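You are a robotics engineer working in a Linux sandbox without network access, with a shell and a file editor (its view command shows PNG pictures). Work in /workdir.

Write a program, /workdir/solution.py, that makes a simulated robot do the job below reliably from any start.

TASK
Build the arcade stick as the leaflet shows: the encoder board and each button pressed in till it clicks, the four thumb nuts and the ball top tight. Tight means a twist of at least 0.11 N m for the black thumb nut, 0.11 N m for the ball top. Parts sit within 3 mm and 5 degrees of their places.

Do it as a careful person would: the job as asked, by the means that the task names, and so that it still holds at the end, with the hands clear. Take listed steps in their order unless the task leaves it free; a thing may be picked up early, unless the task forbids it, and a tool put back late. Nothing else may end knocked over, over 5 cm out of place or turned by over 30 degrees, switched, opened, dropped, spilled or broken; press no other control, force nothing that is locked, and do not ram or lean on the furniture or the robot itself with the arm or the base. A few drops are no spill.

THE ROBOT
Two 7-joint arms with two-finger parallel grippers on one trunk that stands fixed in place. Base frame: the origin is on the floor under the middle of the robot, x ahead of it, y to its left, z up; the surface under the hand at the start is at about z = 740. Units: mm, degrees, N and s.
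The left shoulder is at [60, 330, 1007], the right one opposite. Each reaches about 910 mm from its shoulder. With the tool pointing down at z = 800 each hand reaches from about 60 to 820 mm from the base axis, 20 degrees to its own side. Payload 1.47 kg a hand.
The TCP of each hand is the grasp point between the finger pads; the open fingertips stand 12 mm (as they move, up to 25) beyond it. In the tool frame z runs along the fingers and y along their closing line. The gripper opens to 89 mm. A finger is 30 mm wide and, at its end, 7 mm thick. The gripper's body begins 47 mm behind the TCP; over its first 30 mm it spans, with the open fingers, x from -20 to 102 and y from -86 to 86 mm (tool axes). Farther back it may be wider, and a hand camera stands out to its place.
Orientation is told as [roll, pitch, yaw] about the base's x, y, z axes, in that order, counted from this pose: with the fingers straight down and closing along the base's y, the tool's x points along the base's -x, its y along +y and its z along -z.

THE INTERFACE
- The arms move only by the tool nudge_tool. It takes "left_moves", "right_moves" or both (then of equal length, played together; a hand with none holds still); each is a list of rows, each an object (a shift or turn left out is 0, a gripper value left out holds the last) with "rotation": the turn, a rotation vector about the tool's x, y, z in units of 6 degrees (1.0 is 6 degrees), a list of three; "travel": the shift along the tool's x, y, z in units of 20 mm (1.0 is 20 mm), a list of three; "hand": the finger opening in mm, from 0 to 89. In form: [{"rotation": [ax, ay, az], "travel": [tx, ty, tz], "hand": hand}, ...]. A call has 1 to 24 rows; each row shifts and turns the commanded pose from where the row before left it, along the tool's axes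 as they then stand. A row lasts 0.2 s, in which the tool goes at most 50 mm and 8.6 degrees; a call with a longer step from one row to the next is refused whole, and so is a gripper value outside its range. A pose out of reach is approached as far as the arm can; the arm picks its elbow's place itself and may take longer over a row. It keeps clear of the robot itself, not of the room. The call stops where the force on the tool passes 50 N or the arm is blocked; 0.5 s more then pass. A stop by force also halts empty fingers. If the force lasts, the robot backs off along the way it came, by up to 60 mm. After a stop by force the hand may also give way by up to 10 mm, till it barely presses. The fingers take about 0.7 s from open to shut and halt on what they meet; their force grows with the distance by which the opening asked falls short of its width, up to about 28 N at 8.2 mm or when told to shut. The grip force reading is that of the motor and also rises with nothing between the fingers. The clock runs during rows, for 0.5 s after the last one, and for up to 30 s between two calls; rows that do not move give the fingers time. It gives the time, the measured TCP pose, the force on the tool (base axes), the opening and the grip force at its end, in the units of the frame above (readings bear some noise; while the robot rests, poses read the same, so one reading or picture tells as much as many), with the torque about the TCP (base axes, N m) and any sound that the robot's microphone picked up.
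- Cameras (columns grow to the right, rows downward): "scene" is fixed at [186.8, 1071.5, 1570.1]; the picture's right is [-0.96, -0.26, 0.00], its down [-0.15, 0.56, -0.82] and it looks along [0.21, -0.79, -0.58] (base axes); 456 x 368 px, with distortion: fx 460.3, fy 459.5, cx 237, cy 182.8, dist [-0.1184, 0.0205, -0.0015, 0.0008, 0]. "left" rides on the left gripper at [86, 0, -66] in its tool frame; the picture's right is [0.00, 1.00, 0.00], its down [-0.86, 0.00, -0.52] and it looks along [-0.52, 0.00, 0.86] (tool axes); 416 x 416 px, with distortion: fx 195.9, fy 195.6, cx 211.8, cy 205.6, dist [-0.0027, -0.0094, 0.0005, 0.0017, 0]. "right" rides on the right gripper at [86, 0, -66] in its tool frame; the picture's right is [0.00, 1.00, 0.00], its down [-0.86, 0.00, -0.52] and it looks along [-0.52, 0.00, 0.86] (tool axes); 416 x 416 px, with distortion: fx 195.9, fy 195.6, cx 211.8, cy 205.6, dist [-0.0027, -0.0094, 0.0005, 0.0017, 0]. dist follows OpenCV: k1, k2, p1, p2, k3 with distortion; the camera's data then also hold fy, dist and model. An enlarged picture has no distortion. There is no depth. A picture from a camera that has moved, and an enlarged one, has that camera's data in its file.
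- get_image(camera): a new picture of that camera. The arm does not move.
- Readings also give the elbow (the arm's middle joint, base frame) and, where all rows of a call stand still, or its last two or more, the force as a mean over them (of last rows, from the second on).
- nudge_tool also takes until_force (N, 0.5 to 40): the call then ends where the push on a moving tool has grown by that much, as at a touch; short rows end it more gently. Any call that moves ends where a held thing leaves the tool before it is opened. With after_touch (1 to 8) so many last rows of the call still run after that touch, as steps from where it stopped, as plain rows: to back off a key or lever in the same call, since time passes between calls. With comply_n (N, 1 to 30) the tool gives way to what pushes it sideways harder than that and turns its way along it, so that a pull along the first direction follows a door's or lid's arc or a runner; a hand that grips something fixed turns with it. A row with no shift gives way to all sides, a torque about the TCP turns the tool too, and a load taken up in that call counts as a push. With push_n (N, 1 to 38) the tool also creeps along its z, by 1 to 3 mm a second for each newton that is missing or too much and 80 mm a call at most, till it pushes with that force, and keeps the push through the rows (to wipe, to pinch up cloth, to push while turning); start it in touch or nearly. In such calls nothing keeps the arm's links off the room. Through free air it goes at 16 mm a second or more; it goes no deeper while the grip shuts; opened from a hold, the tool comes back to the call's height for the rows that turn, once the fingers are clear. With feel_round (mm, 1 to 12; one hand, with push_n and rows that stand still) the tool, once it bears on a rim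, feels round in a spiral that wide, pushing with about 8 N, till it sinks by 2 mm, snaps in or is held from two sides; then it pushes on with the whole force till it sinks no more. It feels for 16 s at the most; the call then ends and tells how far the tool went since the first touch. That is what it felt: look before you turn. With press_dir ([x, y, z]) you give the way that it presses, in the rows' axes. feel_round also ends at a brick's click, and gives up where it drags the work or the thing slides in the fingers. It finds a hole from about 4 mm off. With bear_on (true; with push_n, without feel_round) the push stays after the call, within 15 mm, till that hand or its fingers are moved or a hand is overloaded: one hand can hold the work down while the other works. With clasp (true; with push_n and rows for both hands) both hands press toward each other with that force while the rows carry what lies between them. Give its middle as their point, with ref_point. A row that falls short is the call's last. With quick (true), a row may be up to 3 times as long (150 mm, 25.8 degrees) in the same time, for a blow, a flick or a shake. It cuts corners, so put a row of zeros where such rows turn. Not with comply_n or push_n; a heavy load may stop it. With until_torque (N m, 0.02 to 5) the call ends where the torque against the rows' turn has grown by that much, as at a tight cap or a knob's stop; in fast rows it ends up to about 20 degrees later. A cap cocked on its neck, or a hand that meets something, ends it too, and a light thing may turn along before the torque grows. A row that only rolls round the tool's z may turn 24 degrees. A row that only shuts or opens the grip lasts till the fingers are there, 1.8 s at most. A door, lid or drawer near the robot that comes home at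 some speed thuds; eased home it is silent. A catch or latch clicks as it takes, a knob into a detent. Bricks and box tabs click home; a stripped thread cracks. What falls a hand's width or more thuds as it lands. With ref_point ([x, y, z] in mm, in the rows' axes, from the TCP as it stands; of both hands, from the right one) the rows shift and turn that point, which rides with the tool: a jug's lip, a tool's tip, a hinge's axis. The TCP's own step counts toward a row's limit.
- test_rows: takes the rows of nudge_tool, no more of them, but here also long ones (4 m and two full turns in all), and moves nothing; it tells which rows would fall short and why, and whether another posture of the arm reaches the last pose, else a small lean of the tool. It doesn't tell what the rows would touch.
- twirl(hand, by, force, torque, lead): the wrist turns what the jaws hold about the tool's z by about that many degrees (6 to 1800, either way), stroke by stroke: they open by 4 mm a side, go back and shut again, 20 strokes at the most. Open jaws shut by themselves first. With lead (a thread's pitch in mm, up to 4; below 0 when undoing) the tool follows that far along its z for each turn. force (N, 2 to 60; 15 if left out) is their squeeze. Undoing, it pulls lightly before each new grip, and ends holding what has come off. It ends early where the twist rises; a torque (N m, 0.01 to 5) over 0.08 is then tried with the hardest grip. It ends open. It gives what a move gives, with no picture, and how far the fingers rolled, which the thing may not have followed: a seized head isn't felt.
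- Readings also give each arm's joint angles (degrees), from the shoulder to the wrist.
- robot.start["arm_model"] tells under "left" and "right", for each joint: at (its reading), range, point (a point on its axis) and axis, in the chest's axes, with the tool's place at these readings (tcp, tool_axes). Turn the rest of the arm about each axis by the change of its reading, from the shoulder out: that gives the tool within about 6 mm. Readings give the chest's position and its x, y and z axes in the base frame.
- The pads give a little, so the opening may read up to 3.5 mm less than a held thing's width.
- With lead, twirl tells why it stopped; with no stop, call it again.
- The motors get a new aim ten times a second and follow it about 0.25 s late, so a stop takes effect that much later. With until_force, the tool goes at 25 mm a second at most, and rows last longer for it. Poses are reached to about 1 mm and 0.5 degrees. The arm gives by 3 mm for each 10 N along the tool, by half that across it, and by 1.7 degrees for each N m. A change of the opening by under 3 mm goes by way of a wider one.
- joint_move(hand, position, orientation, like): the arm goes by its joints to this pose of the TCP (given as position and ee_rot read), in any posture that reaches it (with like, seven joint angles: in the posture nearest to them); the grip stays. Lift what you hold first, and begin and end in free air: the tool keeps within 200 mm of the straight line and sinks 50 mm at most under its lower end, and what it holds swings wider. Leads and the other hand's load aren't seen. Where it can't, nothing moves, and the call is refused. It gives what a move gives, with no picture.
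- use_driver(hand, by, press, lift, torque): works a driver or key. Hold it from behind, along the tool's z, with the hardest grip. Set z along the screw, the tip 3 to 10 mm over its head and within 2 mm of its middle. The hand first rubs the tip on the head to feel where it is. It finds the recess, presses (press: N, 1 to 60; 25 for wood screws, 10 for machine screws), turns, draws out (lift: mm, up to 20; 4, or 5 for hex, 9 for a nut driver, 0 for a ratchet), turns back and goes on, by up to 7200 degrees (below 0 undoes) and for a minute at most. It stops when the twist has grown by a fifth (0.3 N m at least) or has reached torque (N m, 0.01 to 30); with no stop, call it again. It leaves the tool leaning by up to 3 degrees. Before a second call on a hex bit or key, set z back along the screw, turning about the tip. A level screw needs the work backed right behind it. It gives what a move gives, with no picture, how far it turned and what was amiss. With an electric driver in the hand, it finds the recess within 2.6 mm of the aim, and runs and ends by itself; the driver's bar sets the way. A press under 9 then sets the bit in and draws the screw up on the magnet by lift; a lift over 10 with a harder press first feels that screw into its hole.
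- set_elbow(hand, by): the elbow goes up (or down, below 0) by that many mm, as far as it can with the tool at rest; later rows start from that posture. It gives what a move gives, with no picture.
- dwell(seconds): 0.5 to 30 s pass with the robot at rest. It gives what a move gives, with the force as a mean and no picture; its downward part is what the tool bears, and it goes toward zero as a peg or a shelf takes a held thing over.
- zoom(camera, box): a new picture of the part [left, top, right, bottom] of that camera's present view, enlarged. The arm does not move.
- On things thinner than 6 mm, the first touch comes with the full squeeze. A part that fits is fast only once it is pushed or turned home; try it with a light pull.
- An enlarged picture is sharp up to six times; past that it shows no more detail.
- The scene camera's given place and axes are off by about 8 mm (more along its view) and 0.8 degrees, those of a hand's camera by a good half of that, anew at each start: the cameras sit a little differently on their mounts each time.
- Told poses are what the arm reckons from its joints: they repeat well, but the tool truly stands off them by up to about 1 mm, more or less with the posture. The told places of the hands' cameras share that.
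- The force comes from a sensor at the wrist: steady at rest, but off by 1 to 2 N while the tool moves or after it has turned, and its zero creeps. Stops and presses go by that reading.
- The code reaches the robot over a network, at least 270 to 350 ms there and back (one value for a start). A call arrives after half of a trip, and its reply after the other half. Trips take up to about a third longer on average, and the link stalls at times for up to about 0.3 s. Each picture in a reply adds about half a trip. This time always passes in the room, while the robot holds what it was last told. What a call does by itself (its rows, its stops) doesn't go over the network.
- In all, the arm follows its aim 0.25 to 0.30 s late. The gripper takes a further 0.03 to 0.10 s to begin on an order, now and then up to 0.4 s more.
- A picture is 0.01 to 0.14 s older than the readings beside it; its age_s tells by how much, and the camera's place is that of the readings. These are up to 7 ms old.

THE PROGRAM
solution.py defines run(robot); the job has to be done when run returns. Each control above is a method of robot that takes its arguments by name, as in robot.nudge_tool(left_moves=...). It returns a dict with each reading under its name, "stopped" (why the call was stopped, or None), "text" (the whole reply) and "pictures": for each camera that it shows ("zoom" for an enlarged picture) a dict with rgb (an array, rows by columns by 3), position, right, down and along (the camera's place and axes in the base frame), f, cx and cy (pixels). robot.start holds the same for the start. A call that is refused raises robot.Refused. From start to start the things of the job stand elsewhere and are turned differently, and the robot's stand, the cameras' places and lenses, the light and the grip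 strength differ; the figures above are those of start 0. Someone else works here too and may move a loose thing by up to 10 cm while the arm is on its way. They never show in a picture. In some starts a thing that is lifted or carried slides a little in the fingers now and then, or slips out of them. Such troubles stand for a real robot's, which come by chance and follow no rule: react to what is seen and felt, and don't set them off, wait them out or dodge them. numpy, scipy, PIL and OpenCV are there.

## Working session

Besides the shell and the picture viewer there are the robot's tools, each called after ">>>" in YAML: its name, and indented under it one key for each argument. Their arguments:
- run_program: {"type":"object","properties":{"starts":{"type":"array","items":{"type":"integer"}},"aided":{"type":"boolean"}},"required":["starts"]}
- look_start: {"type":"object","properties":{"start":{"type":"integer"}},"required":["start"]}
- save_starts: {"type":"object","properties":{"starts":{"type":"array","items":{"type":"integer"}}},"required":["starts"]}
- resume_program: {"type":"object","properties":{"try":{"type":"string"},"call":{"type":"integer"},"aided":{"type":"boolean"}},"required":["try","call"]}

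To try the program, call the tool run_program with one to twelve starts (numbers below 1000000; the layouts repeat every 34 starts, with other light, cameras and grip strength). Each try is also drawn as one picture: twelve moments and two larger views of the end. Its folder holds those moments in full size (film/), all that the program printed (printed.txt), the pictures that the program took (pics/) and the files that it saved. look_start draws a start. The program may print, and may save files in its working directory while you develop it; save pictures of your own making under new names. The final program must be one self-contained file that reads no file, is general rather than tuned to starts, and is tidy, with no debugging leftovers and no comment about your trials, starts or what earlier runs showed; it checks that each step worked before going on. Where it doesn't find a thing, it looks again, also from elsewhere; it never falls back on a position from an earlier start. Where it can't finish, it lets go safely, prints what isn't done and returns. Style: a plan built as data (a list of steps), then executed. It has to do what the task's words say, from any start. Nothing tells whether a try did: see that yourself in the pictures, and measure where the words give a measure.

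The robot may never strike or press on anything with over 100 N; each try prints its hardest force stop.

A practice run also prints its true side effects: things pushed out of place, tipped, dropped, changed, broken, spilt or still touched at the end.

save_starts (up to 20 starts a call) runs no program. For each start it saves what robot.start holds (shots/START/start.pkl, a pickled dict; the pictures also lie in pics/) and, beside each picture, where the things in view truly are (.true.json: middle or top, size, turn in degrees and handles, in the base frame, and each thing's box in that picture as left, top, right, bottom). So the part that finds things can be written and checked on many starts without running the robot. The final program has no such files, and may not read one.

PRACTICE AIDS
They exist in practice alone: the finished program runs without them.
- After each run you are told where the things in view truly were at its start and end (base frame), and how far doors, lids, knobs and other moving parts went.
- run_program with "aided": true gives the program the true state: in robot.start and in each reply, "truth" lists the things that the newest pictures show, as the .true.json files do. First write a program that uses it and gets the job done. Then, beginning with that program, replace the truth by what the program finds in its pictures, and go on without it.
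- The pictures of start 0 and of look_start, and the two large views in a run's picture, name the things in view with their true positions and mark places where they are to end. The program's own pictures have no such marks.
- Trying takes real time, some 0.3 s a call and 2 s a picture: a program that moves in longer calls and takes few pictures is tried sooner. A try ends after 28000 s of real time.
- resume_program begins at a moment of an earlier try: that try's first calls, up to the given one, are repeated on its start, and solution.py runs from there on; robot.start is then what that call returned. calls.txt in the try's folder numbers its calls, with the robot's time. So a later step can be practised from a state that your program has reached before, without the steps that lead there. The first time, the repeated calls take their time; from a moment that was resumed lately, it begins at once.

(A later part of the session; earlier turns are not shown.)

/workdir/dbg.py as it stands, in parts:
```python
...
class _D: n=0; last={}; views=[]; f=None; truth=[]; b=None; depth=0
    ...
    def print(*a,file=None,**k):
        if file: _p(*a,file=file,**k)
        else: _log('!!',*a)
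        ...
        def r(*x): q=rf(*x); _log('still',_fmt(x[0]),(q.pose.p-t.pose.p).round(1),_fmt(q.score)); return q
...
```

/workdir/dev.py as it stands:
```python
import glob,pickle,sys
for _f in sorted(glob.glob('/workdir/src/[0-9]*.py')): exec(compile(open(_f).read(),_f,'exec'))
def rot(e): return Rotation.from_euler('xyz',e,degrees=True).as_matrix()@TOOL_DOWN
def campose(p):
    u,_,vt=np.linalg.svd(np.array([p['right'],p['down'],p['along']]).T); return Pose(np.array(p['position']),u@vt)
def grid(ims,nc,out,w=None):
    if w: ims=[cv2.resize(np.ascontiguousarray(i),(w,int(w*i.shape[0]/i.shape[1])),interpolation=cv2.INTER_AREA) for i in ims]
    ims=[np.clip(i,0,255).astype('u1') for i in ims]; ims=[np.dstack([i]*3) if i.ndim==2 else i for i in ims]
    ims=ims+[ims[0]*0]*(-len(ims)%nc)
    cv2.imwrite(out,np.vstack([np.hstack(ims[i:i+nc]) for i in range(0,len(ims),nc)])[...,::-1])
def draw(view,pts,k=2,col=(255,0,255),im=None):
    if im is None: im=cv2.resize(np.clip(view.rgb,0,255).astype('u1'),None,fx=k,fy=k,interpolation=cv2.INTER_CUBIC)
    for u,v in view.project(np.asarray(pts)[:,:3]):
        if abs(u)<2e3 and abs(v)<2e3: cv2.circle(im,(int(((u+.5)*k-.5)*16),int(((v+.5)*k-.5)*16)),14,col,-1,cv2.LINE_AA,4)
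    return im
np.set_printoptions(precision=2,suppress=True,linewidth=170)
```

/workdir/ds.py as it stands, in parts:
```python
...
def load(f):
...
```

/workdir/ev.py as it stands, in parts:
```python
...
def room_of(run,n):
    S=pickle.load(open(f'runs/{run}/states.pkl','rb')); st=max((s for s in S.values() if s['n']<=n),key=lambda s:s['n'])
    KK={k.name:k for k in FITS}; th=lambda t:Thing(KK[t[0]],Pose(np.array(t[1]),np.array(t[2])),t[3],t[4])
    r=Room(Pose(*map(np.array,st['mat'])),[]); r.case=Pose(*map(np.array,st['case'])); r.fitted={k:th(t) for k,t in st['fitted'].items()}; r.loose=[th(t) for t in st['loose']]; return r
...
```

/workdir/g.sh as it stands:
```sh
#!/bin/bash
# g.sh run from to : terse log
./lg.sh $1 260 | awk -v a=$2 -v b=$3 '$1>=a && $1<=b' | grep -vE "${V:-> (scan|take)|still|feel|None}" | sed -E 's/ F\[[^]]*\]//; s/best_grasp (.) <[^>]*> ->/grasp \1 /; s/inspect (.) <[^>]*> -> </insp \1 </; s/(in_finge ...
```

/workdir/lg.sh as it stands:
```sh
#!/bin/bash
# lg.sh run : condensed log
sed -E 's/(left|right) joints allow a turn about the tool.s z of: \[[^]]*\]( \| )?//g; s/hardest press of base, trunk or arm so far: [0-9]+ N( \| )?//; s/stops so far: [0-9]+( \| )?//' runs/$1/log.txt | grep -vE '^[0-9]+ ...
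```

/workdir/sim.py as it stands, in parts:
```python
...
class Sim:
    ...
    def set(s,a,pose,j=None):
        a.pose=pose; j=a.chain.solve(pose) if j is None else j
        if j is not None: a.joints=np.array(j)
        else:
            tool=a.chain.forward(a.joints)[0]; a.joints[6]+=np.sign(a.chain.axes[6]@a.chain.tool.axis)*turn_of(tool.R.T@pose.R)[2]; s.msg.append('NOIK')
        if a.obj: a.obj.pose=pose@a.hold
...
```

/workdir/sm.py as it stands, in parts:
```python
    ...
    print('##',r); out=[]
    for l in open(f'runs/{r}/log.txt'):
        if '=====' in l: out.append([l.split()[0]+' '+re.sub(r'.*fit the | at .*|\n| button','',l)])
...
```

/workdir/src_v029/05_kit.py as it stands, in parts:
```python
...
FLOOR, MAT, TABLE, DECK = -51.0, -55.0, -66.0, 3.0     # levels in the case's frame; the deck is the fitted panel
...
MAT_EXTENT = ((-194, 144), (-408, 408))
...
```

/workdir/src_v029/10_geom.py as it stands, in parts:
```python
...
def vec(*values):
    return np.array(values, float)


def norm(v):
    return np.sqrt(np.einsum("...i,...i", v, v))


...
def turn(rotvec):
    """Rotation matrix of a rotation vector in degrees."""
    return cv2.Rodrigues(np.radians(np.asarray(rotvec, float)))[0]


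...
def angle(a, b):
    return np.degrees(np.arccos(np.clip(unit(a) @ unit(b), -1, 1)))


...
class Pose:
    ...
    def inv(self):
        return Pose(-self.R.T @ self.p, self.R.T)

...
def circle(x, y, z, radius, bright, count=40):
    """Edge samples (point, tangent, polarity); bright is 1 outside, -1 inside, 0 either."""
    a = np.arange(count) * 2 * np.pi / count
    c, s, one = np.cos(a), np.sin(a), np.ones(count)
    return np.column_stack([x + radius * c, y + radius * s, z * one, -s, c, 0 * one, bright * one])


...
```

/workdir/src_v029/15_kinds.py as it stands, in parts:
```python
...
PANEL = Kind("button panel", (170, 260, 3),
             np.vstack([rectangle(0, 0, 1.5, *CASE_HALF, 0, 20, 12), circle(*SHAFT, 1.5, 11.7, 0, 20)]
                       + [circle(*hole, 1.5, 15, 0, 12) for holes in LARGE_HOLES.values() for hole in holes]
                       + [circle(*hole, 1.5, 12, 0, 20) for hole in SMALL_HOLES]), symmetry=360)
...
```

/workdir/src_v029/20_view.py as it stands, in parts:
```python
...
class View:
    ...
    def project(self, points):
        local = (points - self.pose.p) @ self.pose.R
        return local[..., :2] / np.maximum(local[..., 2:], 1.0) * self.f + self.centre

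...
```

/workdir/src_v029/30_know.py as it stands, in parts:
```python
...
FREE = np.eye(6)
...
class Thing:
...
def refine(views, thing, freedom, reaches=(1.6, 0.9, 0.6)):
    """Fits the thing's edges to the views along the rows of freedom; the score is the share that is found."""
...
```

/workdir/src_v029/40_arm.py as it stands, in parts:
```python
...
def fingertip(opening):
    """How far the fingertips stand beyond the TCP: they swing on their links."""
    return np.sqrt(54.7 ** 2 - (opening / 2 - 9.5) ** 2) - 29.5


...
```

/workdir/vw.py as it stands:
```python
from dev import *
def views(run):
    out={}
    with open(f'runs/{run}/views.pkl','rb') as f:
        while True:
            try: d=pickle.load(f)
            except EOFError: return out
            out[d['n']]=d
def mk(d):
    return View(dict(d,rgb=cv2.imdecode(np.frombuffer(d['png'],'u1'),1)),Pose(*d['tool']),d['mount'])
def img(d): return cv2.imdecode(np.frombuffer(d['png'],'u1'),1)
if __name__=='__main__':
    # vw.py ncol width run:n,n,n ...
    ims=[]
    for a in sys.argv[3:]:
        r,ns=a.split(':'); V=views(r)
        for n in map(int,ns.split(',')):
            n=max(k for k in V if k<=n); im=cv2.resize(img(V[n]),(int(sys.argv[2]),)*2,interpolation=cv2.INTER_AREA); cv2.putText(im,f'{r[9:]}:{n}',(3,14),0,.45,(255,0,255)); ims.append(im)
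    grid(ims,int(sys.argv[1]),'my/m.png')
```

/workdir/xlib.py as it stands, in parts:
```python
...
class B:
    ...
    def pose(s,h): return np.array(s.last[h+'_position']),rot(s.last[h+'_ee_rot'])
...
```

```bash
cd /workdir; cat > t.py <<'E'
from ev import *
ims=[]
for run,ns in (('029_start60',(346,353)),('029_start54',(713,719)),('029_start59',(599,605))):
    V=views(run)
    for n in ns:
        n=max(k for k in V if k<=n); v=mk(V[n]); r=room_of(run,n); im=img(V[n])[:,:,::1].copy()
        (x0,x1),(y0,y1)=MAT_EXTENT
        for z,c in ((MAT,(255,0,255)),):
            cs=[(x0,y0),(x1,y0),(x1,y1),(x0,y1),(x0,y0)]
            for a,b in zip(cs,cs[1:]):
                P=r.mat(np.linspace([*a,z],[*b,z],200)); P=P[norm(P-v.pose.p)<300]
                if len(P):
                  for q in v.project(P): cv2.circle(im,tuple(int(x) for x in np.clip(q,-999,9999)),1,c,-1)
        ims.append(cv2.resize(im,(450,450),interpolation=cv2.INTER_AREA))
    print(run,r.mat.p.round(1),r.mat.yaw)
grid(ims,3,'my/m.png')
for run,n,p in (('029_start54',715,(541.7,-386,756)),('029_start59',601,(618.5,-387.4,756)),('029_start60',349,(203.4,313.2,747.5))): print(room_of(run,n).mat.inv(vec(*p)).round(1))
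E
python3 t.py
```

```text
029_start60 [432.6 104.8 805.7] -0.2215643214315719
029_start54 [433.4  55.2 806.2] -0.17583233384459618
029_start59 [483.2  55.1 806.4] 0.09193010348653274
[ 109.7 -440.9  -50.2]
[ 134.6 -442.7  -50.4]
[-230.   207.5  -58.2]
```

View /workdir/my/m.png

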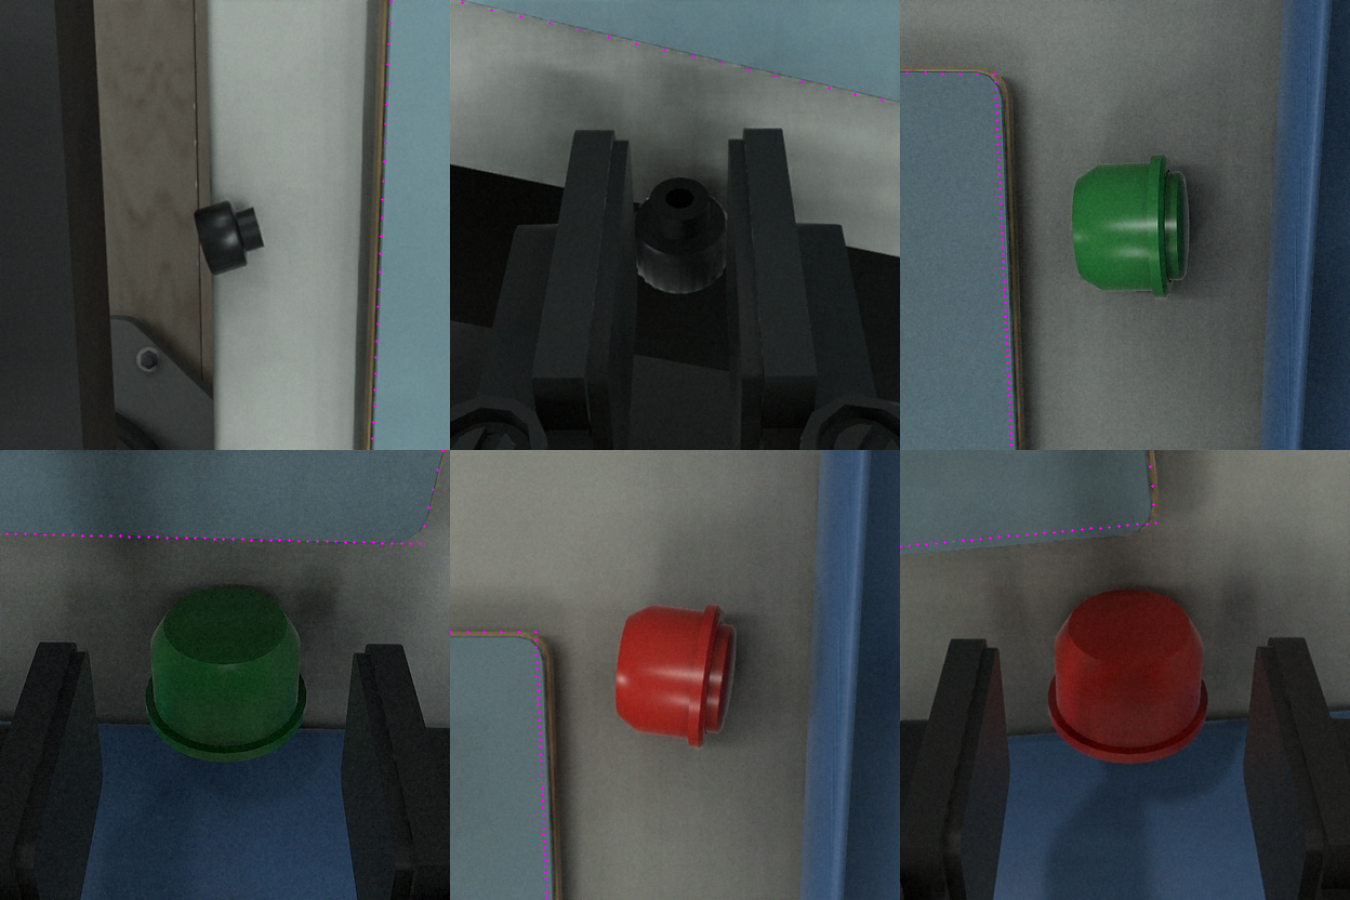

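```bash
cd /workdir; V='> (scan|take)|None|move_case|recover|feel' W=150 ./g.sh 029_start57 145 262 | head -70
```

```text
146 344s move [408.7 445.4 774. ]y89.8t0 -3.00 1 -> True 
147 346s move [408.7 445.4 784. ]y89.8t0 -3.00 2 -> True 
149 346s sight [408.7 445.4 784. ]y89.8t0 -> < button [408. 444.7 782.5] t1 0.59> 
150 349s nudge_tool stopped in row 3 (right hand): the held thing left the tool
150 349s move [408.7 445.4 826.8]y89.8t0 -3.00 8 -> False 
152 349s sight [408.7 445.4 794.8]y89.8t0 -> < button [407.7 443.4 793.4] t2 0.09> 
153 352s move [408.7 445.4 774. ]y89.8t0 -3.00 4 -> False 
154 355s move [408.7 445.4 783.7]y89.8t0 7.00 1 -> True 
159 367s !! button panel at (0, 0): the hands were stopped with the panel: stopped in row 3 (right hand): the held thing left the tool
167 383s probe L [383.8 250. 809.1] 13 3 -> -2.85 
173 391s insp L <gray button [409.1 441. 773.9] t0 0.90> 
183 412s sight [409.1 441. 773.9]y89.5t0 -> < button [407.9 441. 774.5] t0 0.64> 
188 425s move [409.1 441. 773.9]y89.5t0 -3.00 1 -> True 
189 426s move [409.1 441. 783.9]y89.5t0 -3.00 2 -> True 
191 426s sight [409.1 441. 783.9]y89.5t0 -> < button [408.1 441.2 783.6] t1 0.52> 
192 429s nudge_tool stopped in row 1 (right hand): the held thing left the tool
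192 429s move [409.1 441. 826.8]y89.5t0 -3.00 8 -> False 
194 429s sight [409.1 441. 782. ]y89.5t0 -> < button [410.3 442.4 776.7] t1 0.18> 
195 432s move [409.1 441. 773.9]y89.5t0 -3.00 4 -> False 
196 434s move [409.1 441. 784.3]y89.5t0 7.00 1 -> True 
201 445s !! button panel at (0, 0): the hands were stopped with the panel: stopped in row 1 (right hand): the held thing left the tool
209 461s probe L [383.9 249.9 809.1] 13 3 -> -2.75 
215 469s insp L <gray button [409.4 444.4 774.1] t1 0.89> 
225 489s sight [409.4 444.4 774.1]y88.9t1 -> < button [408.3 444.2 774.3] t0 0.62> 
230 502s move [409.4 444.4 774.1]y88.9t1 -3.00 1 -> True 
231 504s move [409.4 444.4 784.1]y88.9t1 -3.00 2 -> True 
233 504s sight [409.4 444.4 784.1]y88.9t1 -> < button [408.3 444.4 783.2] t1 0.57> 
234 506s nudge_tool stopped in row 3 (right hand): the held thing left the tool
234 506s move [409.4 444.4 826.8]y88.9t0 -3.00 8 -> False 
236 506s sight [409.4 444.4 793. ]y88.9t0 -> < button [409.9 441.9 792.1] t2 0.11> 
237 510s move [409.4 444.4 774.1]y88.9t1 -3.00 4 -> False 
238 514s move [409.4 444.4 783.1]y88.9t1 7.00 1 -> True 
243 524s !! button panel at (0, 0): the hands were stopped with the panel: stopped in row 3 (right hand): the held thing left the tool
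251 540s probe L [383.9 249.8 809.1] 13 3 -> -2.45 
254 548s probe L [383.9 249.8 809.1] 13 3 -> -2.95 
254 548s !! button panel at (0, 0): the panel is not on the case
```

```bash
cd /workdir; V='> (scan|take)|None|move_case|recover' W=170 ./g.sh 029_start52 205 300 | sed -E 's/twirl .*(stopped|no stop)/twirl \1/' | cut -c1-140 | awk 'NR<12 || NR>26' ; V='> (scan|take)|None|move_case|recover' W=130 ./g.sh 029_start34 300 330
```

```text
205 436s feel R [262.4 126.1 800.9]y-180.0t0 -> -0.85 at [0.4 -0.6 -0.9]
206 436s still (v206) [-0.6 -0.1 0. ] 0.61
208 440s feel R [262.4 126.1 780.9]y-180.0t0 -> 1.25 at [-0.4 0.4 1.2]
210 443s > carry R [361.3 224.8 863.9]y-119.8t0
213 448s in_fingers v213 <black thumb [360.8 225.7 839.9] t1 0.88> 
214 450s feel R [361.3 224.8 853.9]y-119.8t0 -> -0.15 at [0.5 0.4 -0.1]
217 455s feel R [361.3 224.8 841.9]y-119.8t0 -> 6.75 at [-0.5 -0.4 6.8]
220 459s feel R [360.7 225.3 841.9]y-119.8t0 -> 7.55 at [0.3 0.6 7.6]
223 464s feel R [361.4 223.8 841.9]y-119.8t0 -> 4.95 at [-0.8 -0.7 5. ]
224 471s twirl fingers rolled: 101.0 | strokes: 2 by=101 tq=0.16 j3=-7.7 j7=99.0 [360.4, 223.3, 846.7]
227 484s twirl fingers rolled: 194.0 | strokes: 2 by=194 tq=0.16 j3=-1.5 j7=91.8 [360.1, 224.0, 847.2]
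260 684s twirl fingers rolled: 195.0 | strokes: 2 by=195 tq=0.16 j3=1.0 j7=89.8 [361.3, 223.8, 845.0]
262 697s twirl fingers rolled: 195.0 | strokes: 2 by=195 tq=0.16 j3=1.0 j7=89.7 [362.3, 224.2, 844.7]
264 710s twirl fingers rolled: 195.0 | strokes: 2 by=195 tq=0.16 j3=0.9 j7=90.3 [361.2, 224.0, 844.8]
266 725s twirl fingers rolled: 195.0 | strokes: 2 by=195 tq=0.16 j3=0.9 j7=90.1 [362.0, 223.1, 844.8]
269 739s twirl fingers rolled: 195.0 | strokes: 2 by=195 tq=0.16 j3=0.9 j7=90.1 [361.1, 224.1, 844.5]
277 754s feel R [361.4 225.1 845.7]y-12.9t0 -> 3.20 at [0.3 0. 3.2]
277 754s probe R [361.4 225.1 824.3] 9 3 -> 0.20 
277 754s !! thumb nut at (-73, 118): the thumb nut has not run home
283 764s feel R [361.4 225.1 845.7]y-12.9t0 -> 3.10 at [0.1 -0.3 3.1]
283 764s probe R [361.4 225.1 824.3] 12 3 -> 0.10 
287 773s feel R [361.4 225.1 839.6]y-118.5t0 -> -0.80 at [-0.1 0.5 -0.8]
288 790s twirl fingers rolled: 105.0 | strokes: 3 by=105 tq=0.16 j3=-8.1 j7=106.9 [361.2, 223.7, 838.9]
290 803s twirl fingers rolled: 193.0 | strokes: 2 by=193 tq=0.14500000000000002 j3=-1.1 j7=91.1 [361.0, 224.0, 839.1]
292 834s twirl fingers rolled: 195.0 | strokes: 5 by=195 tq=0.14500000000000002 j3=-1.3 j7=94.0 [361.6, 223.9, 838.2]
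294 849s twirl stopped: the twist at the wrist rose to the torque asked for by=194 tq=0.13 j3=34.6 j7=-85.2 [362.5, 223.1, 838.5]

300 854s insp R <black shaft [543.3 -142.9 767.5] t0 0.91> 
304 860s insp R <gray thumb [544.4 -26.1 758. ] t0 0.74> 
304 860s grasp R G([544.4 -26.1 782.2]y-0.5t0 c3.6 gap2.1 o27) 
307 871s feel R [544.4 -26.1 802.2]y-0.5t0 -> -0.45 at [0. -0.5 -0.5]
310 875s feel R [544.4 -26.1 782.2]y-0.5t0 -> 0.15 at [-0.5 0.5 0.1]
311 876s !! thumb nut at (-73, -118): the fingers did not close on the thumb nut
326 901s insp R <black thumb [539.8 -96.1 758. ] t0 0.82> 
326 901s grasp R G([539.8 -96.1 780.2]y-59.9t0 c0.3 gap4.1 o27) 
329 910s feel R [539.8 -96.1 800.2]y-59.9t0 -> 0.15 at [-0.2 -0.1 0.1]
330 910s still (v330) [-0.3 -0.8 0. ] 0.68
```

```bash
cd /workdir; cat > tw.py <<'E'
# tw.py run... : screwing summary
import sys,re
for r in sys.argv[1:]:
    cur=None;out=[]
    for l in open(f'runs/{r}/log.txt'):
        if '=====' in l: cur=[l.split()[0],'ball' if 'ball' in l else 'nut',[],[],[],'']; out.append(cur)
        m=re.search(r'twirl.*by=(-?\d+) tq=([\w.]+) .*, ([\d.]+)\]',l)
        if m:
            s=re.search(r'strokes: (\d+)',l); cur[2].append(('T' if 'torque asked' in l else '')+(s[1] if s else '?')); cur[3].append(float(m[3])); cur[5]=m[2][:5]
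        m=re.search(r'probe (.) .*-> (-?[\d.]+)',l)
        if m and cur: cur[4].append(m[1]+m[2])
    print(r[9:],' | '.join(f"{c[1][0]} {''.join(c[2]).replace('2','.')} dz{c[3][0]-c[3][-1]:.1f} {c[5]} {','.join(c[4])}" for c in out if c[2]))
E
python3 tw.py $(ls runs | grep 029_); python3 vw.py 4 380 029_start57:148,149,151,152,190,191,193,194; V='> (scan|take)|None|move_case|recover|feel' W=150 ./g.sh 029_start57 262 310 | head -32
```

```text
34 n ...........T. dz3.3 0.16 L0.20 | n ...........T3 dz2.8 0.16 R0.20 | n ..........T3 dz3.1 0.16 R-0.20 | n ...........T. dz2.9 0.16 L0.20 | b ...........T3 dz4.1 0.16 R0.45
35 n ..........T3 dz2.9 0.16 L0.10 | n ...........T3 dz1.6 0.16 R0.00 | n ..........T3 dz3.4 0.16 R-0.10 | n ...........T3 dz4.0 0.16 L0.20 | b ...........T3 dz5.5 0.16 R0.05
52 n ......................3.5T. dz8.2 0.13 R0.20,R0.10,R0.00 | n ...........T3 dz2.7 0.16 L0.00 | n ...........33T. dz2.9 0.13 R-0.30 | n ............3T. dz4.4 0.145 L-0.20 | b ...........T3 dz2.4 0.16 R0.25
53 n ...........43T. dz2.6 0.13 R-0.10 | n ...........T3 dz2.5 0.16 L0.20 | n ............3T. dz4.5 0.145 L0.20 | n ...........5T. dz3.6 0.145 L0.30 | b ..........T3 dz4.1 0.16 L0.25
54 n ...........T3 dz3.6 0.16 L-0.10 | n ...........T3 dz2.5 0.16 L0.00 | n ..........T3 dz3.7 0.16 R0.10 | n ...........T3 dz2.4 0.16 R0.00 | b ..........T3 dz4.3 0.16 L0.05
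57 n ............3T. dz3.1 0.145 L-0.10 | n ...........333T. dz1.8 0.13 L0.20 | n ...........6T4 dz5.0 0.145 L0.00 | n .............T. dz2.5 0.16 L-0.10 | b ...........T3 dz5.1 0.16 R0.35
59 n ..........T3 dz3.4 0.16 L-0.40 | n ............T. dz2.2 0.16 R0.10 | n ..........T3 dz3.6 0.16 R-0.20 | n ...........T3 dz4.0 0.16 L-0.30 | b ...........T3 dz3.4 0.16 R0.25
60 n ............T. dz2.7 0.16 L-0.30 | n ............T. dz2.9 0.16 L-0.40 | n ...........T3 dz2.7 0.16 L-0.30
61 n ..........4T. dz4.2 0.145 L0.10 | n ...........T3 dz3.2 0.16 R0.30 | n ...........T3 dz3.2 0.16 L0.30 | n ...........T3 dz3.4 0.16 L0.30 | b ...........T3 dz2.3 0.16 R0.45
63 n ...........T3 dz3.9 0.16 R0.30 | n ...........T3 dz3.8 0.16 L-0.30 | n ...........33T. dz3.6 0.13 L-0.20 | n ...........T. dz3.7 0.16 L-0.30 | b ..........T3 dz5.3 0.16 L0.05
64 n ...........T4 dz4.0 0.16 L0.20 | n ...........T4 dz3.4 0.16 L0.30 | n ...........T3 dz4.5 0.16 R-0.20 | n ...........T4 dz3.7 0.16 L0.20 | b ..........T3 dz5.2 0.16 L0.25
65 n ..........T3 dz4.2 0.16 L-0.20 | n .0...........T3 dz6.7 0.16 L-3.40,L-0.20 | n ...........T3 dz3.0 0.16 L-0.20 | n ...........T3 dz3.9 0.16 L-0.20 | b ..........T3 dz5.3 0.16 L0.15
263 564s probe L [383.7 249.7 809.1] 13 3 -> -2.55 
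274 583s insp L <gray button [408.3 440.2 774. ] t0 0.87> 
284 603s sight [408.3 440.2 774. ]y88.9t0 -> < button [407.1 440.1 774.4] t0 0.64> 
289 615s move [408.3 440.2 774. ]y88.9t0 -3.00 1 -> True 
290 617s move [408.3 440.2 784. ]y88.9t0 -3.00 2 -> True 
292 617s sight [408.3 440.2 784. ]y88.9t0 -> < button [407.5 439.9 783.2] t1 0.54> 
293 620s nudge_tool stopped in row 3 (right hand): the held thing left the tool
293 620s move [408.3 440.2 826.8]y88.9t0 -3.00 8 -> False 
295 620s sight [408.3 440.2 794.1]y88.9t0 -> < button [406.1 439.5 792.2] t0 0.54> 
296 623s move [408.3 440.2 826.8]y88.9t0 -3.00 8 -> True 
297 625s move [408.3 440.2 869.6]y88.9t0 -3.00 8 -> True 
298 628s move [413.4 383.1 869.6]y71.1t0 -3.00 8 -> True 
299 630s move [418.4 326. 869.6]y53.3t0 -3.00 8 -> True 
300 633s move [423.4 268.8 869.6]y35.5t0 -3.00 8 -> True 
301 635s move [428.5 211.7 869.6]y17.7t0 -3.00 8 -> True 
302 638s move [433.5 154.6 869.6]y-0.1t0 -3.00 8 -> True 
304 638s sight [433.5 154.6 869.6]y-0.1t0 -> < button [433.2 156.7 868.5] t1 0.42> 
305 640s move [433.8 152.5 869.6]y1.3t1 -3.00 2 -> True 
306 643s move [433.8 152.5 830.6]y1.3t1 -3.00 5 -> True 
308 643s sight [433.8 152.5 830.6]y1.3t1 -> < button [433.7 154.2 830.8] t0 0.47> 
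309 645s move [433.6 152.8 830.6]y1.0t2 -3.00 2 -> True 
310 647s move [433.6 152.8 821.4]y1.0t2 -3.00 2 -> True 
```

View /workdir/my/m.png

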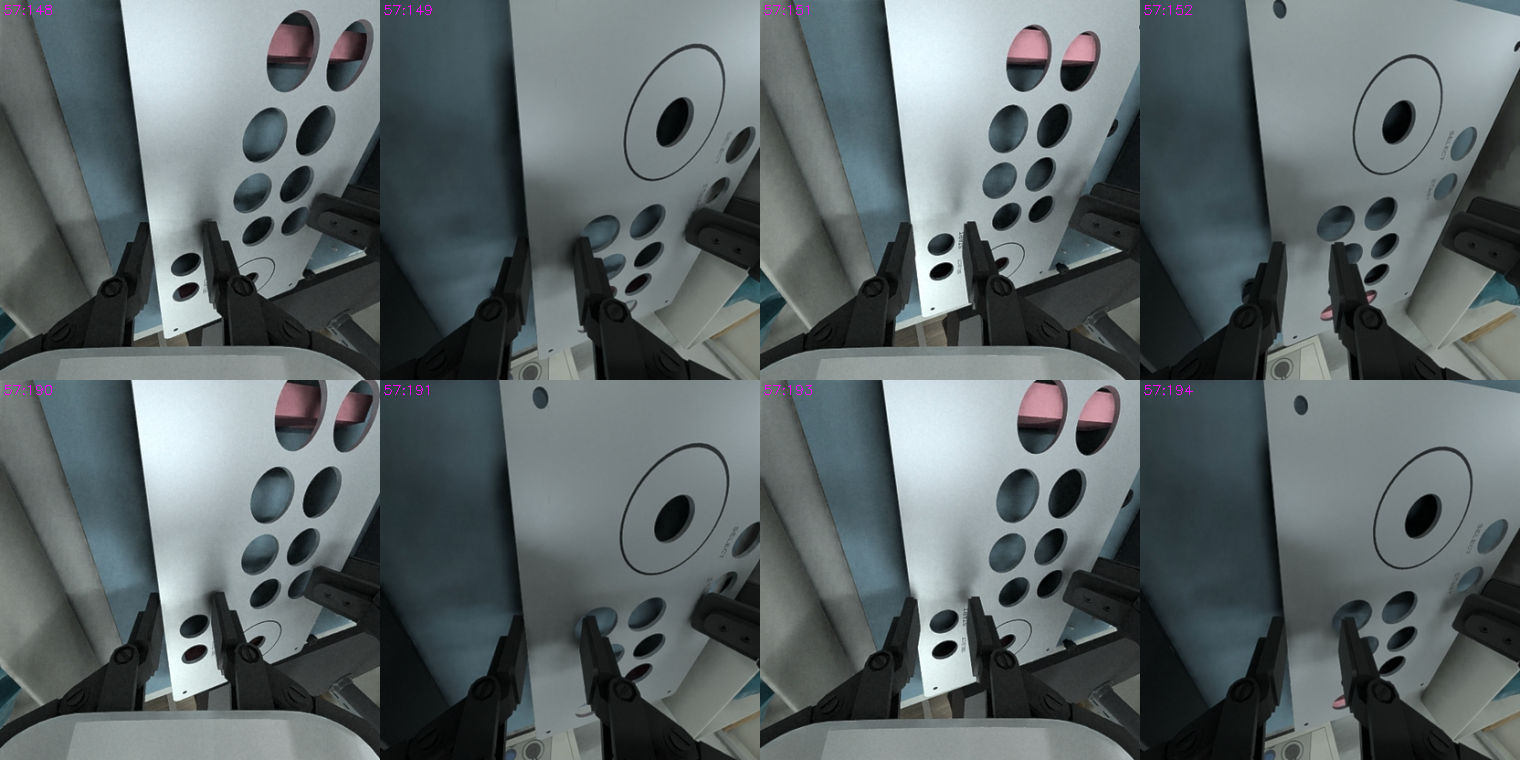

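```bash
cd /workdir; sed -n '146,151p' runs/029_start57/calls.txt | cut -c1-700; ls runs/029_start57/pics | head -8; ls runs/029_start57/pics | wc -l; for r in runs/029_* runs/024_* runs/027_*; do echo -n "$(basename $r): "; grep -E "left the tool|!!.*panel" $r/log.txt | awk '$1>100 && $1<330' | grep -E "hand\)|panel" | sed -E 's/ [0-9]+s +nudge_tool stopped in row ([0-9]+) \((.).*/ r\1\2/; s/ [0-9]+s !! .*\): (.{25}).*/ !\1/' | tr '\n' ';' | cut -c1-200; echo; done
```

```text
146 344.2 s nudge_tool
147 346.1 s nudge_tool
148 346.4 s zoom
149 347.0 s zoom
150 348.8 s nudge_tool
151 349.1 s zoom
000_left.json
000_left.png
000_right.json
000_right.png
000_scene.json
000_scene.png
002_zoom.json
002_zoom.png
406
029_start34: 149 r3r;

029_start35: 173 !the panel did not come up;253 r1l;

029_start52: 
029_start53: 133 r3r;

029_start54: 
029_start57: 150 r3r;159 !the held thing left the t;192 r1r;201 !the held thing left the t;234 r3r;243 !the held thing left the t;254 !the panel is not on the c;293 r3r;

029_start59: 
029_start60: 136 r5r;

029_start61: 
029_start63: 
029_start64: 
029_start65: 
024_start11: 
024_start13: 179 r3r;

024_start16: 
024_start21: 
024_start22: 
024_start24: 
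024_start28: 168 r4r;214 r13l;

024_start3: 
024_start32: 
024_start33: 
024_start7: 
024_start8: 
027_start1: 204 !the panel did not lie fla;211 !the panel did not lie fla;305 r3r;

027_start18: 221 !the panel did not lie fla;265 r3l;313 r3l;

027_start20: 252 !the panel did not lie fla;296 r3l;310 r3l;323 r3l;

027_start27: 203 !the panel did not lie fla;210 !the panel did not lie fla;257 r3r;288 r3r;301 r3r;

027_start30: 325 r3l;

027_start31: 
```

```bash
cd /workdir; cat > t.py <<'E'
from ev import *
import glob
# pose of the panel relative to each hand's lower pad, just after the first lift
for run in sorted(os.path.basename(r) for r in glob.glob('runs/029_*')):
    V=views(run); L=open(f'runs/{run}/log.txt').read().split('\n')
    for i,l in enumerate(L):
        m=re.match(r'(\d+) \d+s sight \[([^]]*)\]y([-\d.]+)',l)
        if m and 780<float(m[2].split()[2])<900:
            n=int(m[1]); vs=[mk(V[n-1]),mk(V[n])]
            p=Pose(vec(*map(float,m[2].split())),turn(Z*float(m[3])))
            out=[]
            for k,v in zip((n-1,n),vs):
                t=refine([v],Thing(PANEL,p),FREE,(6,3,1.6,0.9)); tcp=Pose(*V[k]['tcp'])
                roll=angle(tcp.axis,-Z); o=(3.7+7*np.cos(np.radians(22)))/np.sin(np.radians(22))
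                tips=t.pose.inv(tcp([(0,s*o/2,fingertip(o)) for s in(-1,1)])); lo=tips[np.argmin(tips[:,2])]; hi=tips[np.argmax(tips[:,2])]
                out.append(f"{V[k]['arm'][0]} roll{roll:.0f} under{85-abs(lo[0]):.1f} below{-1.5-lo[2]:.1f} y{lo[1]:.0f} s{t.score:.2f}")
            print(run[9:],n,round(p.p[2]),' | '.join(out),f"span{norm(np.array(V[n]['tcp'][0])-V[n-1]['tcp'][0]):.1f}")
E
sed -i '1a import os' t.py; python3 t.py
```

```text
34 148 784 l roll18 under6.5 below5.8 y4 s0.66 | r roll18 under6.1 below7.1 y3 s0.63 span146.9
34 151 790 l roll18 under6.0 below4.6 y4 s0.67 | r roll17 under4.7 below6.6 y3 s0.64 span148.2
34 160 870 l roll17 under6.0 below5.3 y4 s0.61 | r roll18 under6.3 below5.2 y4 s0.59 span148.1
34 164 830 l roll17 under6.0 below4.9 y4 s0.62 | r roll18 under6.6 below5.7 y3 s0.60 span148.2
35 166 784 l roll18 under5.4 below2.0 y5 s0.61 | r roll17 under5.2 below2.1 y4 s0.71 span149.3
35 204 784 l roll18 under6.4 below6.3 y5 s0.60 | r roll17 under6.5 below6.8 y5 s0.69 span147.1
35 213 869 l roll17 under6.2 below6.2 y6 s0.60 | r roll17 under6.3 below6.3 y5 s0.65 span147.7
35 217 829 l roll18 under6.4 below5.9 y5 s0.54 | r roll17 under6.3 below6.1 y5 s0.67 span147.8
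52 143 784 l roll18 under5.3 below5.8 y5 s0.66 | r roll18 under6.2 below6.7 y5 s0.52 span146.9
52 152 870 l roll18 under4.5 below4.9 y5 s0.63 | r roll18 under6.7 below5.3 y5 s0.49 span147.5
52 156 831 l roll18 under4.9 below4.7 y5 s0.63 | r roll18 under6.8 below5.2 y5 s0.51 span147.3
53 132 784 l roll18 under6.1 below5.8 y4 s0.71 | r roll22 under4.6 below8.0 y3 s0.56 span151.7
53 135 788 l roll18 under5.1 below3.7 y4 s0.71 | r roll22 under4.4 below5.9 y3 s0.58 span153.2
53 144 869 l roll18 under6.0 below4.1 y4 s0.68 | r roll22 under4.3 below7.1 y3 s0.53 span151.7
53 148 830 l roll17 under5.5 below4.1 y4 s0.67 | r roll22 under4.2 below6.9 y4 s0.53 span152.4
54 175 784 l roll18 under6.4 below6.2 y4 s0.71 | r roll22 under4.1 below6.8 y4 s0.67 span152.7
54 184 870 l roll18 under6.2 below5.7 y4 s0.66 | r roll22 under3.6 below5.7 y5 s0.61 span152.7
54 188 831 l roll17 under5.9 below5.4 y4 s0.70 | r roll22 under3.9 below6.3 y4 s0.60 span152.7
57 149 784 l roll18 under6.0 below5.8 y3 s0.74 | r roll21 under3.4 below8.2 y3 s0.62 span152.2
57 152 795 l roll18 under6.4 below9.4 y7 s0.15 | r roll21 under3.1 below3.1 y13 s0.09 span151.5
57 191 784 l roll18 under7.6 below6.8 y11 s0.69 | r roll17 under7.1 below7.8 y11 s0.53 span145.0
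57 194 782 l roll18 under6.1 below0.1 y15 s0.17 | r roll17 under4.9 below6.7 y8 s0.19 span147.8
57 233 784 l roll18 under5.9 below6.5 y2 s0.74 | r roll21 under3.1 below8.3 y2 s0.63 span152.6
57 236 793 l roll18 under5.5 below6.0 y5 s0.15 | r roll21 under1.9 below6.1 y7 s0.10 span151.7
57 292 784 l roll18 under5.7 below5.6 y3 s0.73 | r roll18 under6.4 below8.1 y2 s0.56 span147.4
57 295 794 l roll18 under4.4 below3.0 y2 s0.73 | r roll17 under5.8 below5.7 y1 s0.60 span149.4
57 304 870 l roll17 under5.6 below3.9 y3 s0.66 | r roll17 under5.9 below6.5 y3 s0.56 span148.2
57 308 831 l roll17 under5.7 below4.2 y3 s0.69 | r roll18 under5.8 below6.0 y3 s0.58 span148.1
59 158 785 l roll18 under6.2 below5.8 y5 s0.68 | r roll18 under5.9 below7.6 y5 s0.68 span146.8
59 167 870 l roll18 under5.4 below4.3 y5 s0.65 | r roll18 under5.6 below6.7 y5 s0.61 span147.1
59 171 830 l roll17 under5.6 below4.3 y5 s0.64 | r roll18 under5.7 below6.9 y5 s0.65 span146.9
60 138 782 l roll18 under5.5 below5.0 y4 s0.69 | r roll21 under3.1 below8.7 y4 s0.61 span152.9
60 141 784 l roll18 under5.8 below5.1 y4 s0.69 | r roll22 under3.8 below7.8 y4 s0.61 span152.0
60 150 869 l roll17 under5.2 below4.4 y4 s0.64 | r roll22 under4.2 below7.4 y4 s0.59 span152.0
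60 154 830 l roll17 under5.6 below4.1 y4 s0.68 | r roll23 under4.1 below7.1 y4 s0.56 span151.9
61 139 784 l roll18 under6.0 below5.7 y-5 s0.64 | r roll18 under5.6 below7.6 y-2 s0.61 span146.9
61 148 870 l roll18 under5.8 below5.6 y-4 s0.60 | r roll18 under5.6 below7.6 y-2 s0.56 span147.7
61 152 830 l roll18 under5.6 below5.3 y-5 s0.59 | r roll18 under5.8 below6.9 y-2 s0.54 span147.4
63 135 784 l roll18 under6.2 below6.1 y5 s0.71 | r roll21 under4.0 below8.2 y3 s0.65 span152.8
63 144 869 l roll18 under5.4 below6.2 y5 s0.65 | r roll22 under3.3 below7.9 y5 s0.59 span153.0
63 148 828 l roll16 under5.9 below5.8 y5 s0.68 | r roll23 under3.7 below7.7 y4 s0.58 span152.8
64 135 785 l roll18 under6.3 below5.0 y4 s0.55 | r roll21 under3.9 below7.8 y3 s0.59 span152.2
64 144 870 l roll18 under6.3 below5.6 y3 s0.51 | r roll22 under3.4 below7.3 y4 s0.55 span152.5
64 148 829 l roll18 under6.2 below5.8 y3 s0.48 | r roll22 under3.6 below7.6 y5 s0.53 span152.6
65 155 784 l roll18 under6.4 below6.4 y6 s0.69 | r roll22 under3.3 below7.9 y3 s0.62 span152.4
65 164 869 l roll18 under6.0 below6.5 y5 s0.67 | r roll22 under3.7 below7.6 y4 s0.56 span152.5
65 168 829 l roll17 under6.0 below6.4 y5 s0.68 | r roll22 under3.5 below7.7 y4 s0.56 span152.5
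```

```bash
cd /workdir; cat > t.py <<'E'
from ev import *
import glob,os
for run in sorted(os.path.basename(r) for r in glob.glob('runs/029_*')+glob.glob('runs/024_*')):
    V=views(run); L=open(f'runs/{run}/log.txt').read().split('\n'); prev=None
    for i,l in enumerate(L):
        m=re.match(r'(\d+) \d+s sight \[([^]]*)\]y([-\d.]+)',l)
        if m and 780<float(m[2].split()[2])<800:
            n=int(m[1]); P=np.array([V[k]['tcp'][0] for k in (n-1,n)]); R=Pose(*V[n]['tcp'])
            jolt='left the tool' in L[i-2] 
            print(run[4:].replace('start',''),n,'JOLT' if jolt else '',P.round(1).tolist() if not jolt else (P-prev).round(1).tolist() if prev is not None else '', 'wrist',round(norm(R(Z*-247)-[60,-330,1007])),'yaw',round(R.yaw)); prev=P
E
python3 t.py
```

```text
11 138  [[452.5, 417.9, 803.8], [453.6, 271.7, 803.2]] wrist 660 yaw 180
13 177  [[402.6, 518.5, 804.9], [404.4, 367.1, 801.4]] wrist 698 yaw 0
16 150  [[403.9, 417.4, 803.9], [404.7, 270.8, 801.7]] wrist 629 yaw 0
22 135  [[403.7, 468.9, 805.2], [403.6, 316.9, 801.4]] wrist 654 yaw 0
24 153  [[453.6, 418.8, 804.3], [455.0, 265.9, 800.8]] wrist 642 yaw 0
28 166  [[403.7, 468.7, 804.8], [404.1, 321.5, 801.7]] wrist 672 yaw 0
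3 138  [[453.2, 419.3, 805.1], [454.9, 265.7, 802.1]] wrist 642 yaw 0
32 204  [[404.6, 468.2, 806.2], [403.6, 321.2, 802.7]] wrist 671 yaw 0
33 137  [[403.8, 468.2, 805.7], [404.9, 320.6, 802.6]] wrist 674 yaw 0
7 138  [[404.3, 418.4, 804.1], [404.3, 266.5, 800.6]] wrist 612 yaw 0
8 169  [[453.1, 418.2, 804.4], [453.5, 265.9, 801.4]] wrist 642 yaw 0
34 148  [[403.4, 418.5, 804.2], [404.7, 271.6, 802.1]] wrist 630 yaw 0
34 151 JOLT [[0.2, -0.2, 7.5], [-0.2, -1.5, 8.1]] wrist 631 yaw 0
35 166  [[452.9, 419.4, 805.6], [453.9, 270.2, 801.7]] wrist 659 yaw 180
35 204  [[452.2, 417.7, 804.7], [453.2, 270.6, 802.0]] wrist 658 yaw 180
52 143  [[403.0, 468.5, 804.8], [404.2, 321.6, 802.8]] wrist 672 yaw 0
53 132  [[403.8, 468.4, 805.0], [404.8, 316.7, 801.3]] wrist 654 yaw 0
53 135 JOLT [[0.8, 0.4, 4.1], [0.1, -1.1, 6.5]] wrist 653 yaw 0
54 175  [[404.5, 419.7, 804.6], [403.9, 267.0, 800.8]] wrist 613 yaw 0
57 149  [[405.0, 518.5, 804.2], [404.5, 366.3, 800.5]] wrist 697 yaw 0
57 152 JOLT [[-1.0, -0.6, 11.7], [-1.1, 0.1, 14.0]] wrist 697 yaw 0
57 191  [[397.2, 513.7, 804.7], [396.3, 368.7, 801.5]] wrist 709 yaw 0
57 194 JOLT [[-0.2, 1.0, 0.2], [0.7, -1.7, -1.4]] wrist 708 yaw 0
57 233  [[406.9, 518.2, 804.2], [404.4, 365.6, 801.4]] wrist 696 yaw -1
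57 236 JOLT [[-1.4, -1.5, 11.2], [-1.9, -0.5, 9.9]] wrist 697 yaw -1
57 292  [[405.4, 513.9, 804.6], [403.9, 366.5, 801.6]] wrist 710 yaw -1
57 295 JOLT [[-0.7, 0.7, 10.2], [-0.8, -1.3, 12.8]] wrist 710 yaw -1
59 158  [[453.0, 418.3, 805.2], [454.2, 271.5, 803.0]] wrist 659 yaw -180
60 138 JOLT  wrist 654 yaw 0
60 141  [[403.6, 469.4, 805.5], [404.1, 317.4, 804.5]] wrist 654 yaw 0
61 139  [[462.2, 367.7, 804.5], [461.4, 220.8, 801.4]] wrist 623 yaw 180
63 135  [[402.9, 469.5, 805.4], [404.1, 316.8, 800.9]] wrist 655 yaw 0
64 135  [[403.5, 469.1, 805.2], [405.0, 316.9, 802.0]] wrist 655 yaw 0
65 155  [[452.5, 418.9, 804.3], [454.5, 266.5, 801.7]] wrist 643 yaw 0
```

```bash
cd /workdir; grep -n "def lies" -A4 src/*.py; grep -n "def down" -A5 src/10_geom.py; cat x_flip.py; cat sims.sh; cat > t.py <<'E'
import json,glob
out={}
for s in range(34):
    for f in glob.glob(f'shots/{s}/pics/*.true.json')+glob.glob(f'shots/{s}/*.true.json'):
        d=json.load(open(f)); d=d['things'] if isinstance(d,dict) else d
        for t in d:
            if 'panel' in t['name']: out[s]=tuple(int(round(x/10)*10) for x in t['centre'][:2])
for p in sorted(set(out.values())): print(p,[s for s in out if out[s]==p])
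E
python3 t.py
```

```text
src/30_know.py:35:    def lies(self):
src/30_know.py-36-        return abs(self.pose.axis[2]) < 0.5
src/30_know.py-37-
src/30_know.py-38-    def matches(self, kind, colour):
src/30_know.py-39-        return self.kind is kind and colour in ("", self.colour)
55:def down(yaw, lean=0.0):
56-    """Tool axes with the fingers down; a lean above 0 lifts the camera's side."""
57-    return turn(Z * yaw) @ TOOL_DOWN @ turn(Y * lean)
58-
59-
60-@dataclass(eq=False)

def _flips(b,step):
    for g in sorted([t for t in b.room.loose if t.kind in SMALL_PARTS and t.score>.5 and t.pose.axis[2]<.9],key=lambda t:t.pose.p[1]):
        if g in b.room.loose:
            t=b.confirm(g)
            if t and t.pose.axis[2]<.8: b.set_down(b.turn_upright(b.pick(t))); b.confirm(b.room.loose[-1])
def _nuts(b,step):
    for g in sorted([t for t in b.room.loose if t.kind in (NUT,SLEEVE) and t.score>.42 and t.pose.p[0]<300 and t.pose.p[1]>200],key=doubt):
        if g in b.room.loose and (g.score<1 or g.pose.axis[2]<.8):
            t=b.confirm(g)
            if t and t.pose.axis[2]<.8: b.set_down(b.turn_upright(b.pick(t))); b.confirm(b.room.loose[-1])
ATTEMPTS=3
PLAN[:]=PLAN[:4]+[Step('flips',(_nuts,_flips)),PLAN[4],PLAN[8],*PLAN[-4:]]
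_pf0=perform
def perform(b,s): return _pf0(b,s) or s.kind not in (PANEL,) and s is not PLAN[0]
#!/bin/bash
# sims.sh slip N... : offline runs two at a time
export OMP_NUM_THREADS=1 OPENBLAS_NUM_THREADS=1; p=$1; shift
echo "$@" | tr ' ' '\n' | xargs -P2 -I{} sh -c "timeout 270 python3 sim.py {} $p {} $X 2>&1 | tail -4 | cut -c1-200"
for n in "$@"; do echo "- $n"; grep -hE '!!|CRASH|BUMP|NOIK|SIM' runs/sim$n/log.txt | grep -v 'slipped out' | sed -E 's/\| stopped in row.*//; s/ +/ /g' | cut -c1-130 | head -${H:-14}; done
(410, 340) [0, 7, 9, 16, 20]
(410, 400) [2, 4, 5, 6, 14, 15, 17, 18, 19, 21, 22, 26, 28, 29, 30, 32, 33]
(410, 440) [13, 23]
(460, 300) [27]
(460, 340) [1, 3, 8, 10, 11, 12, 24, 25, 31]
```

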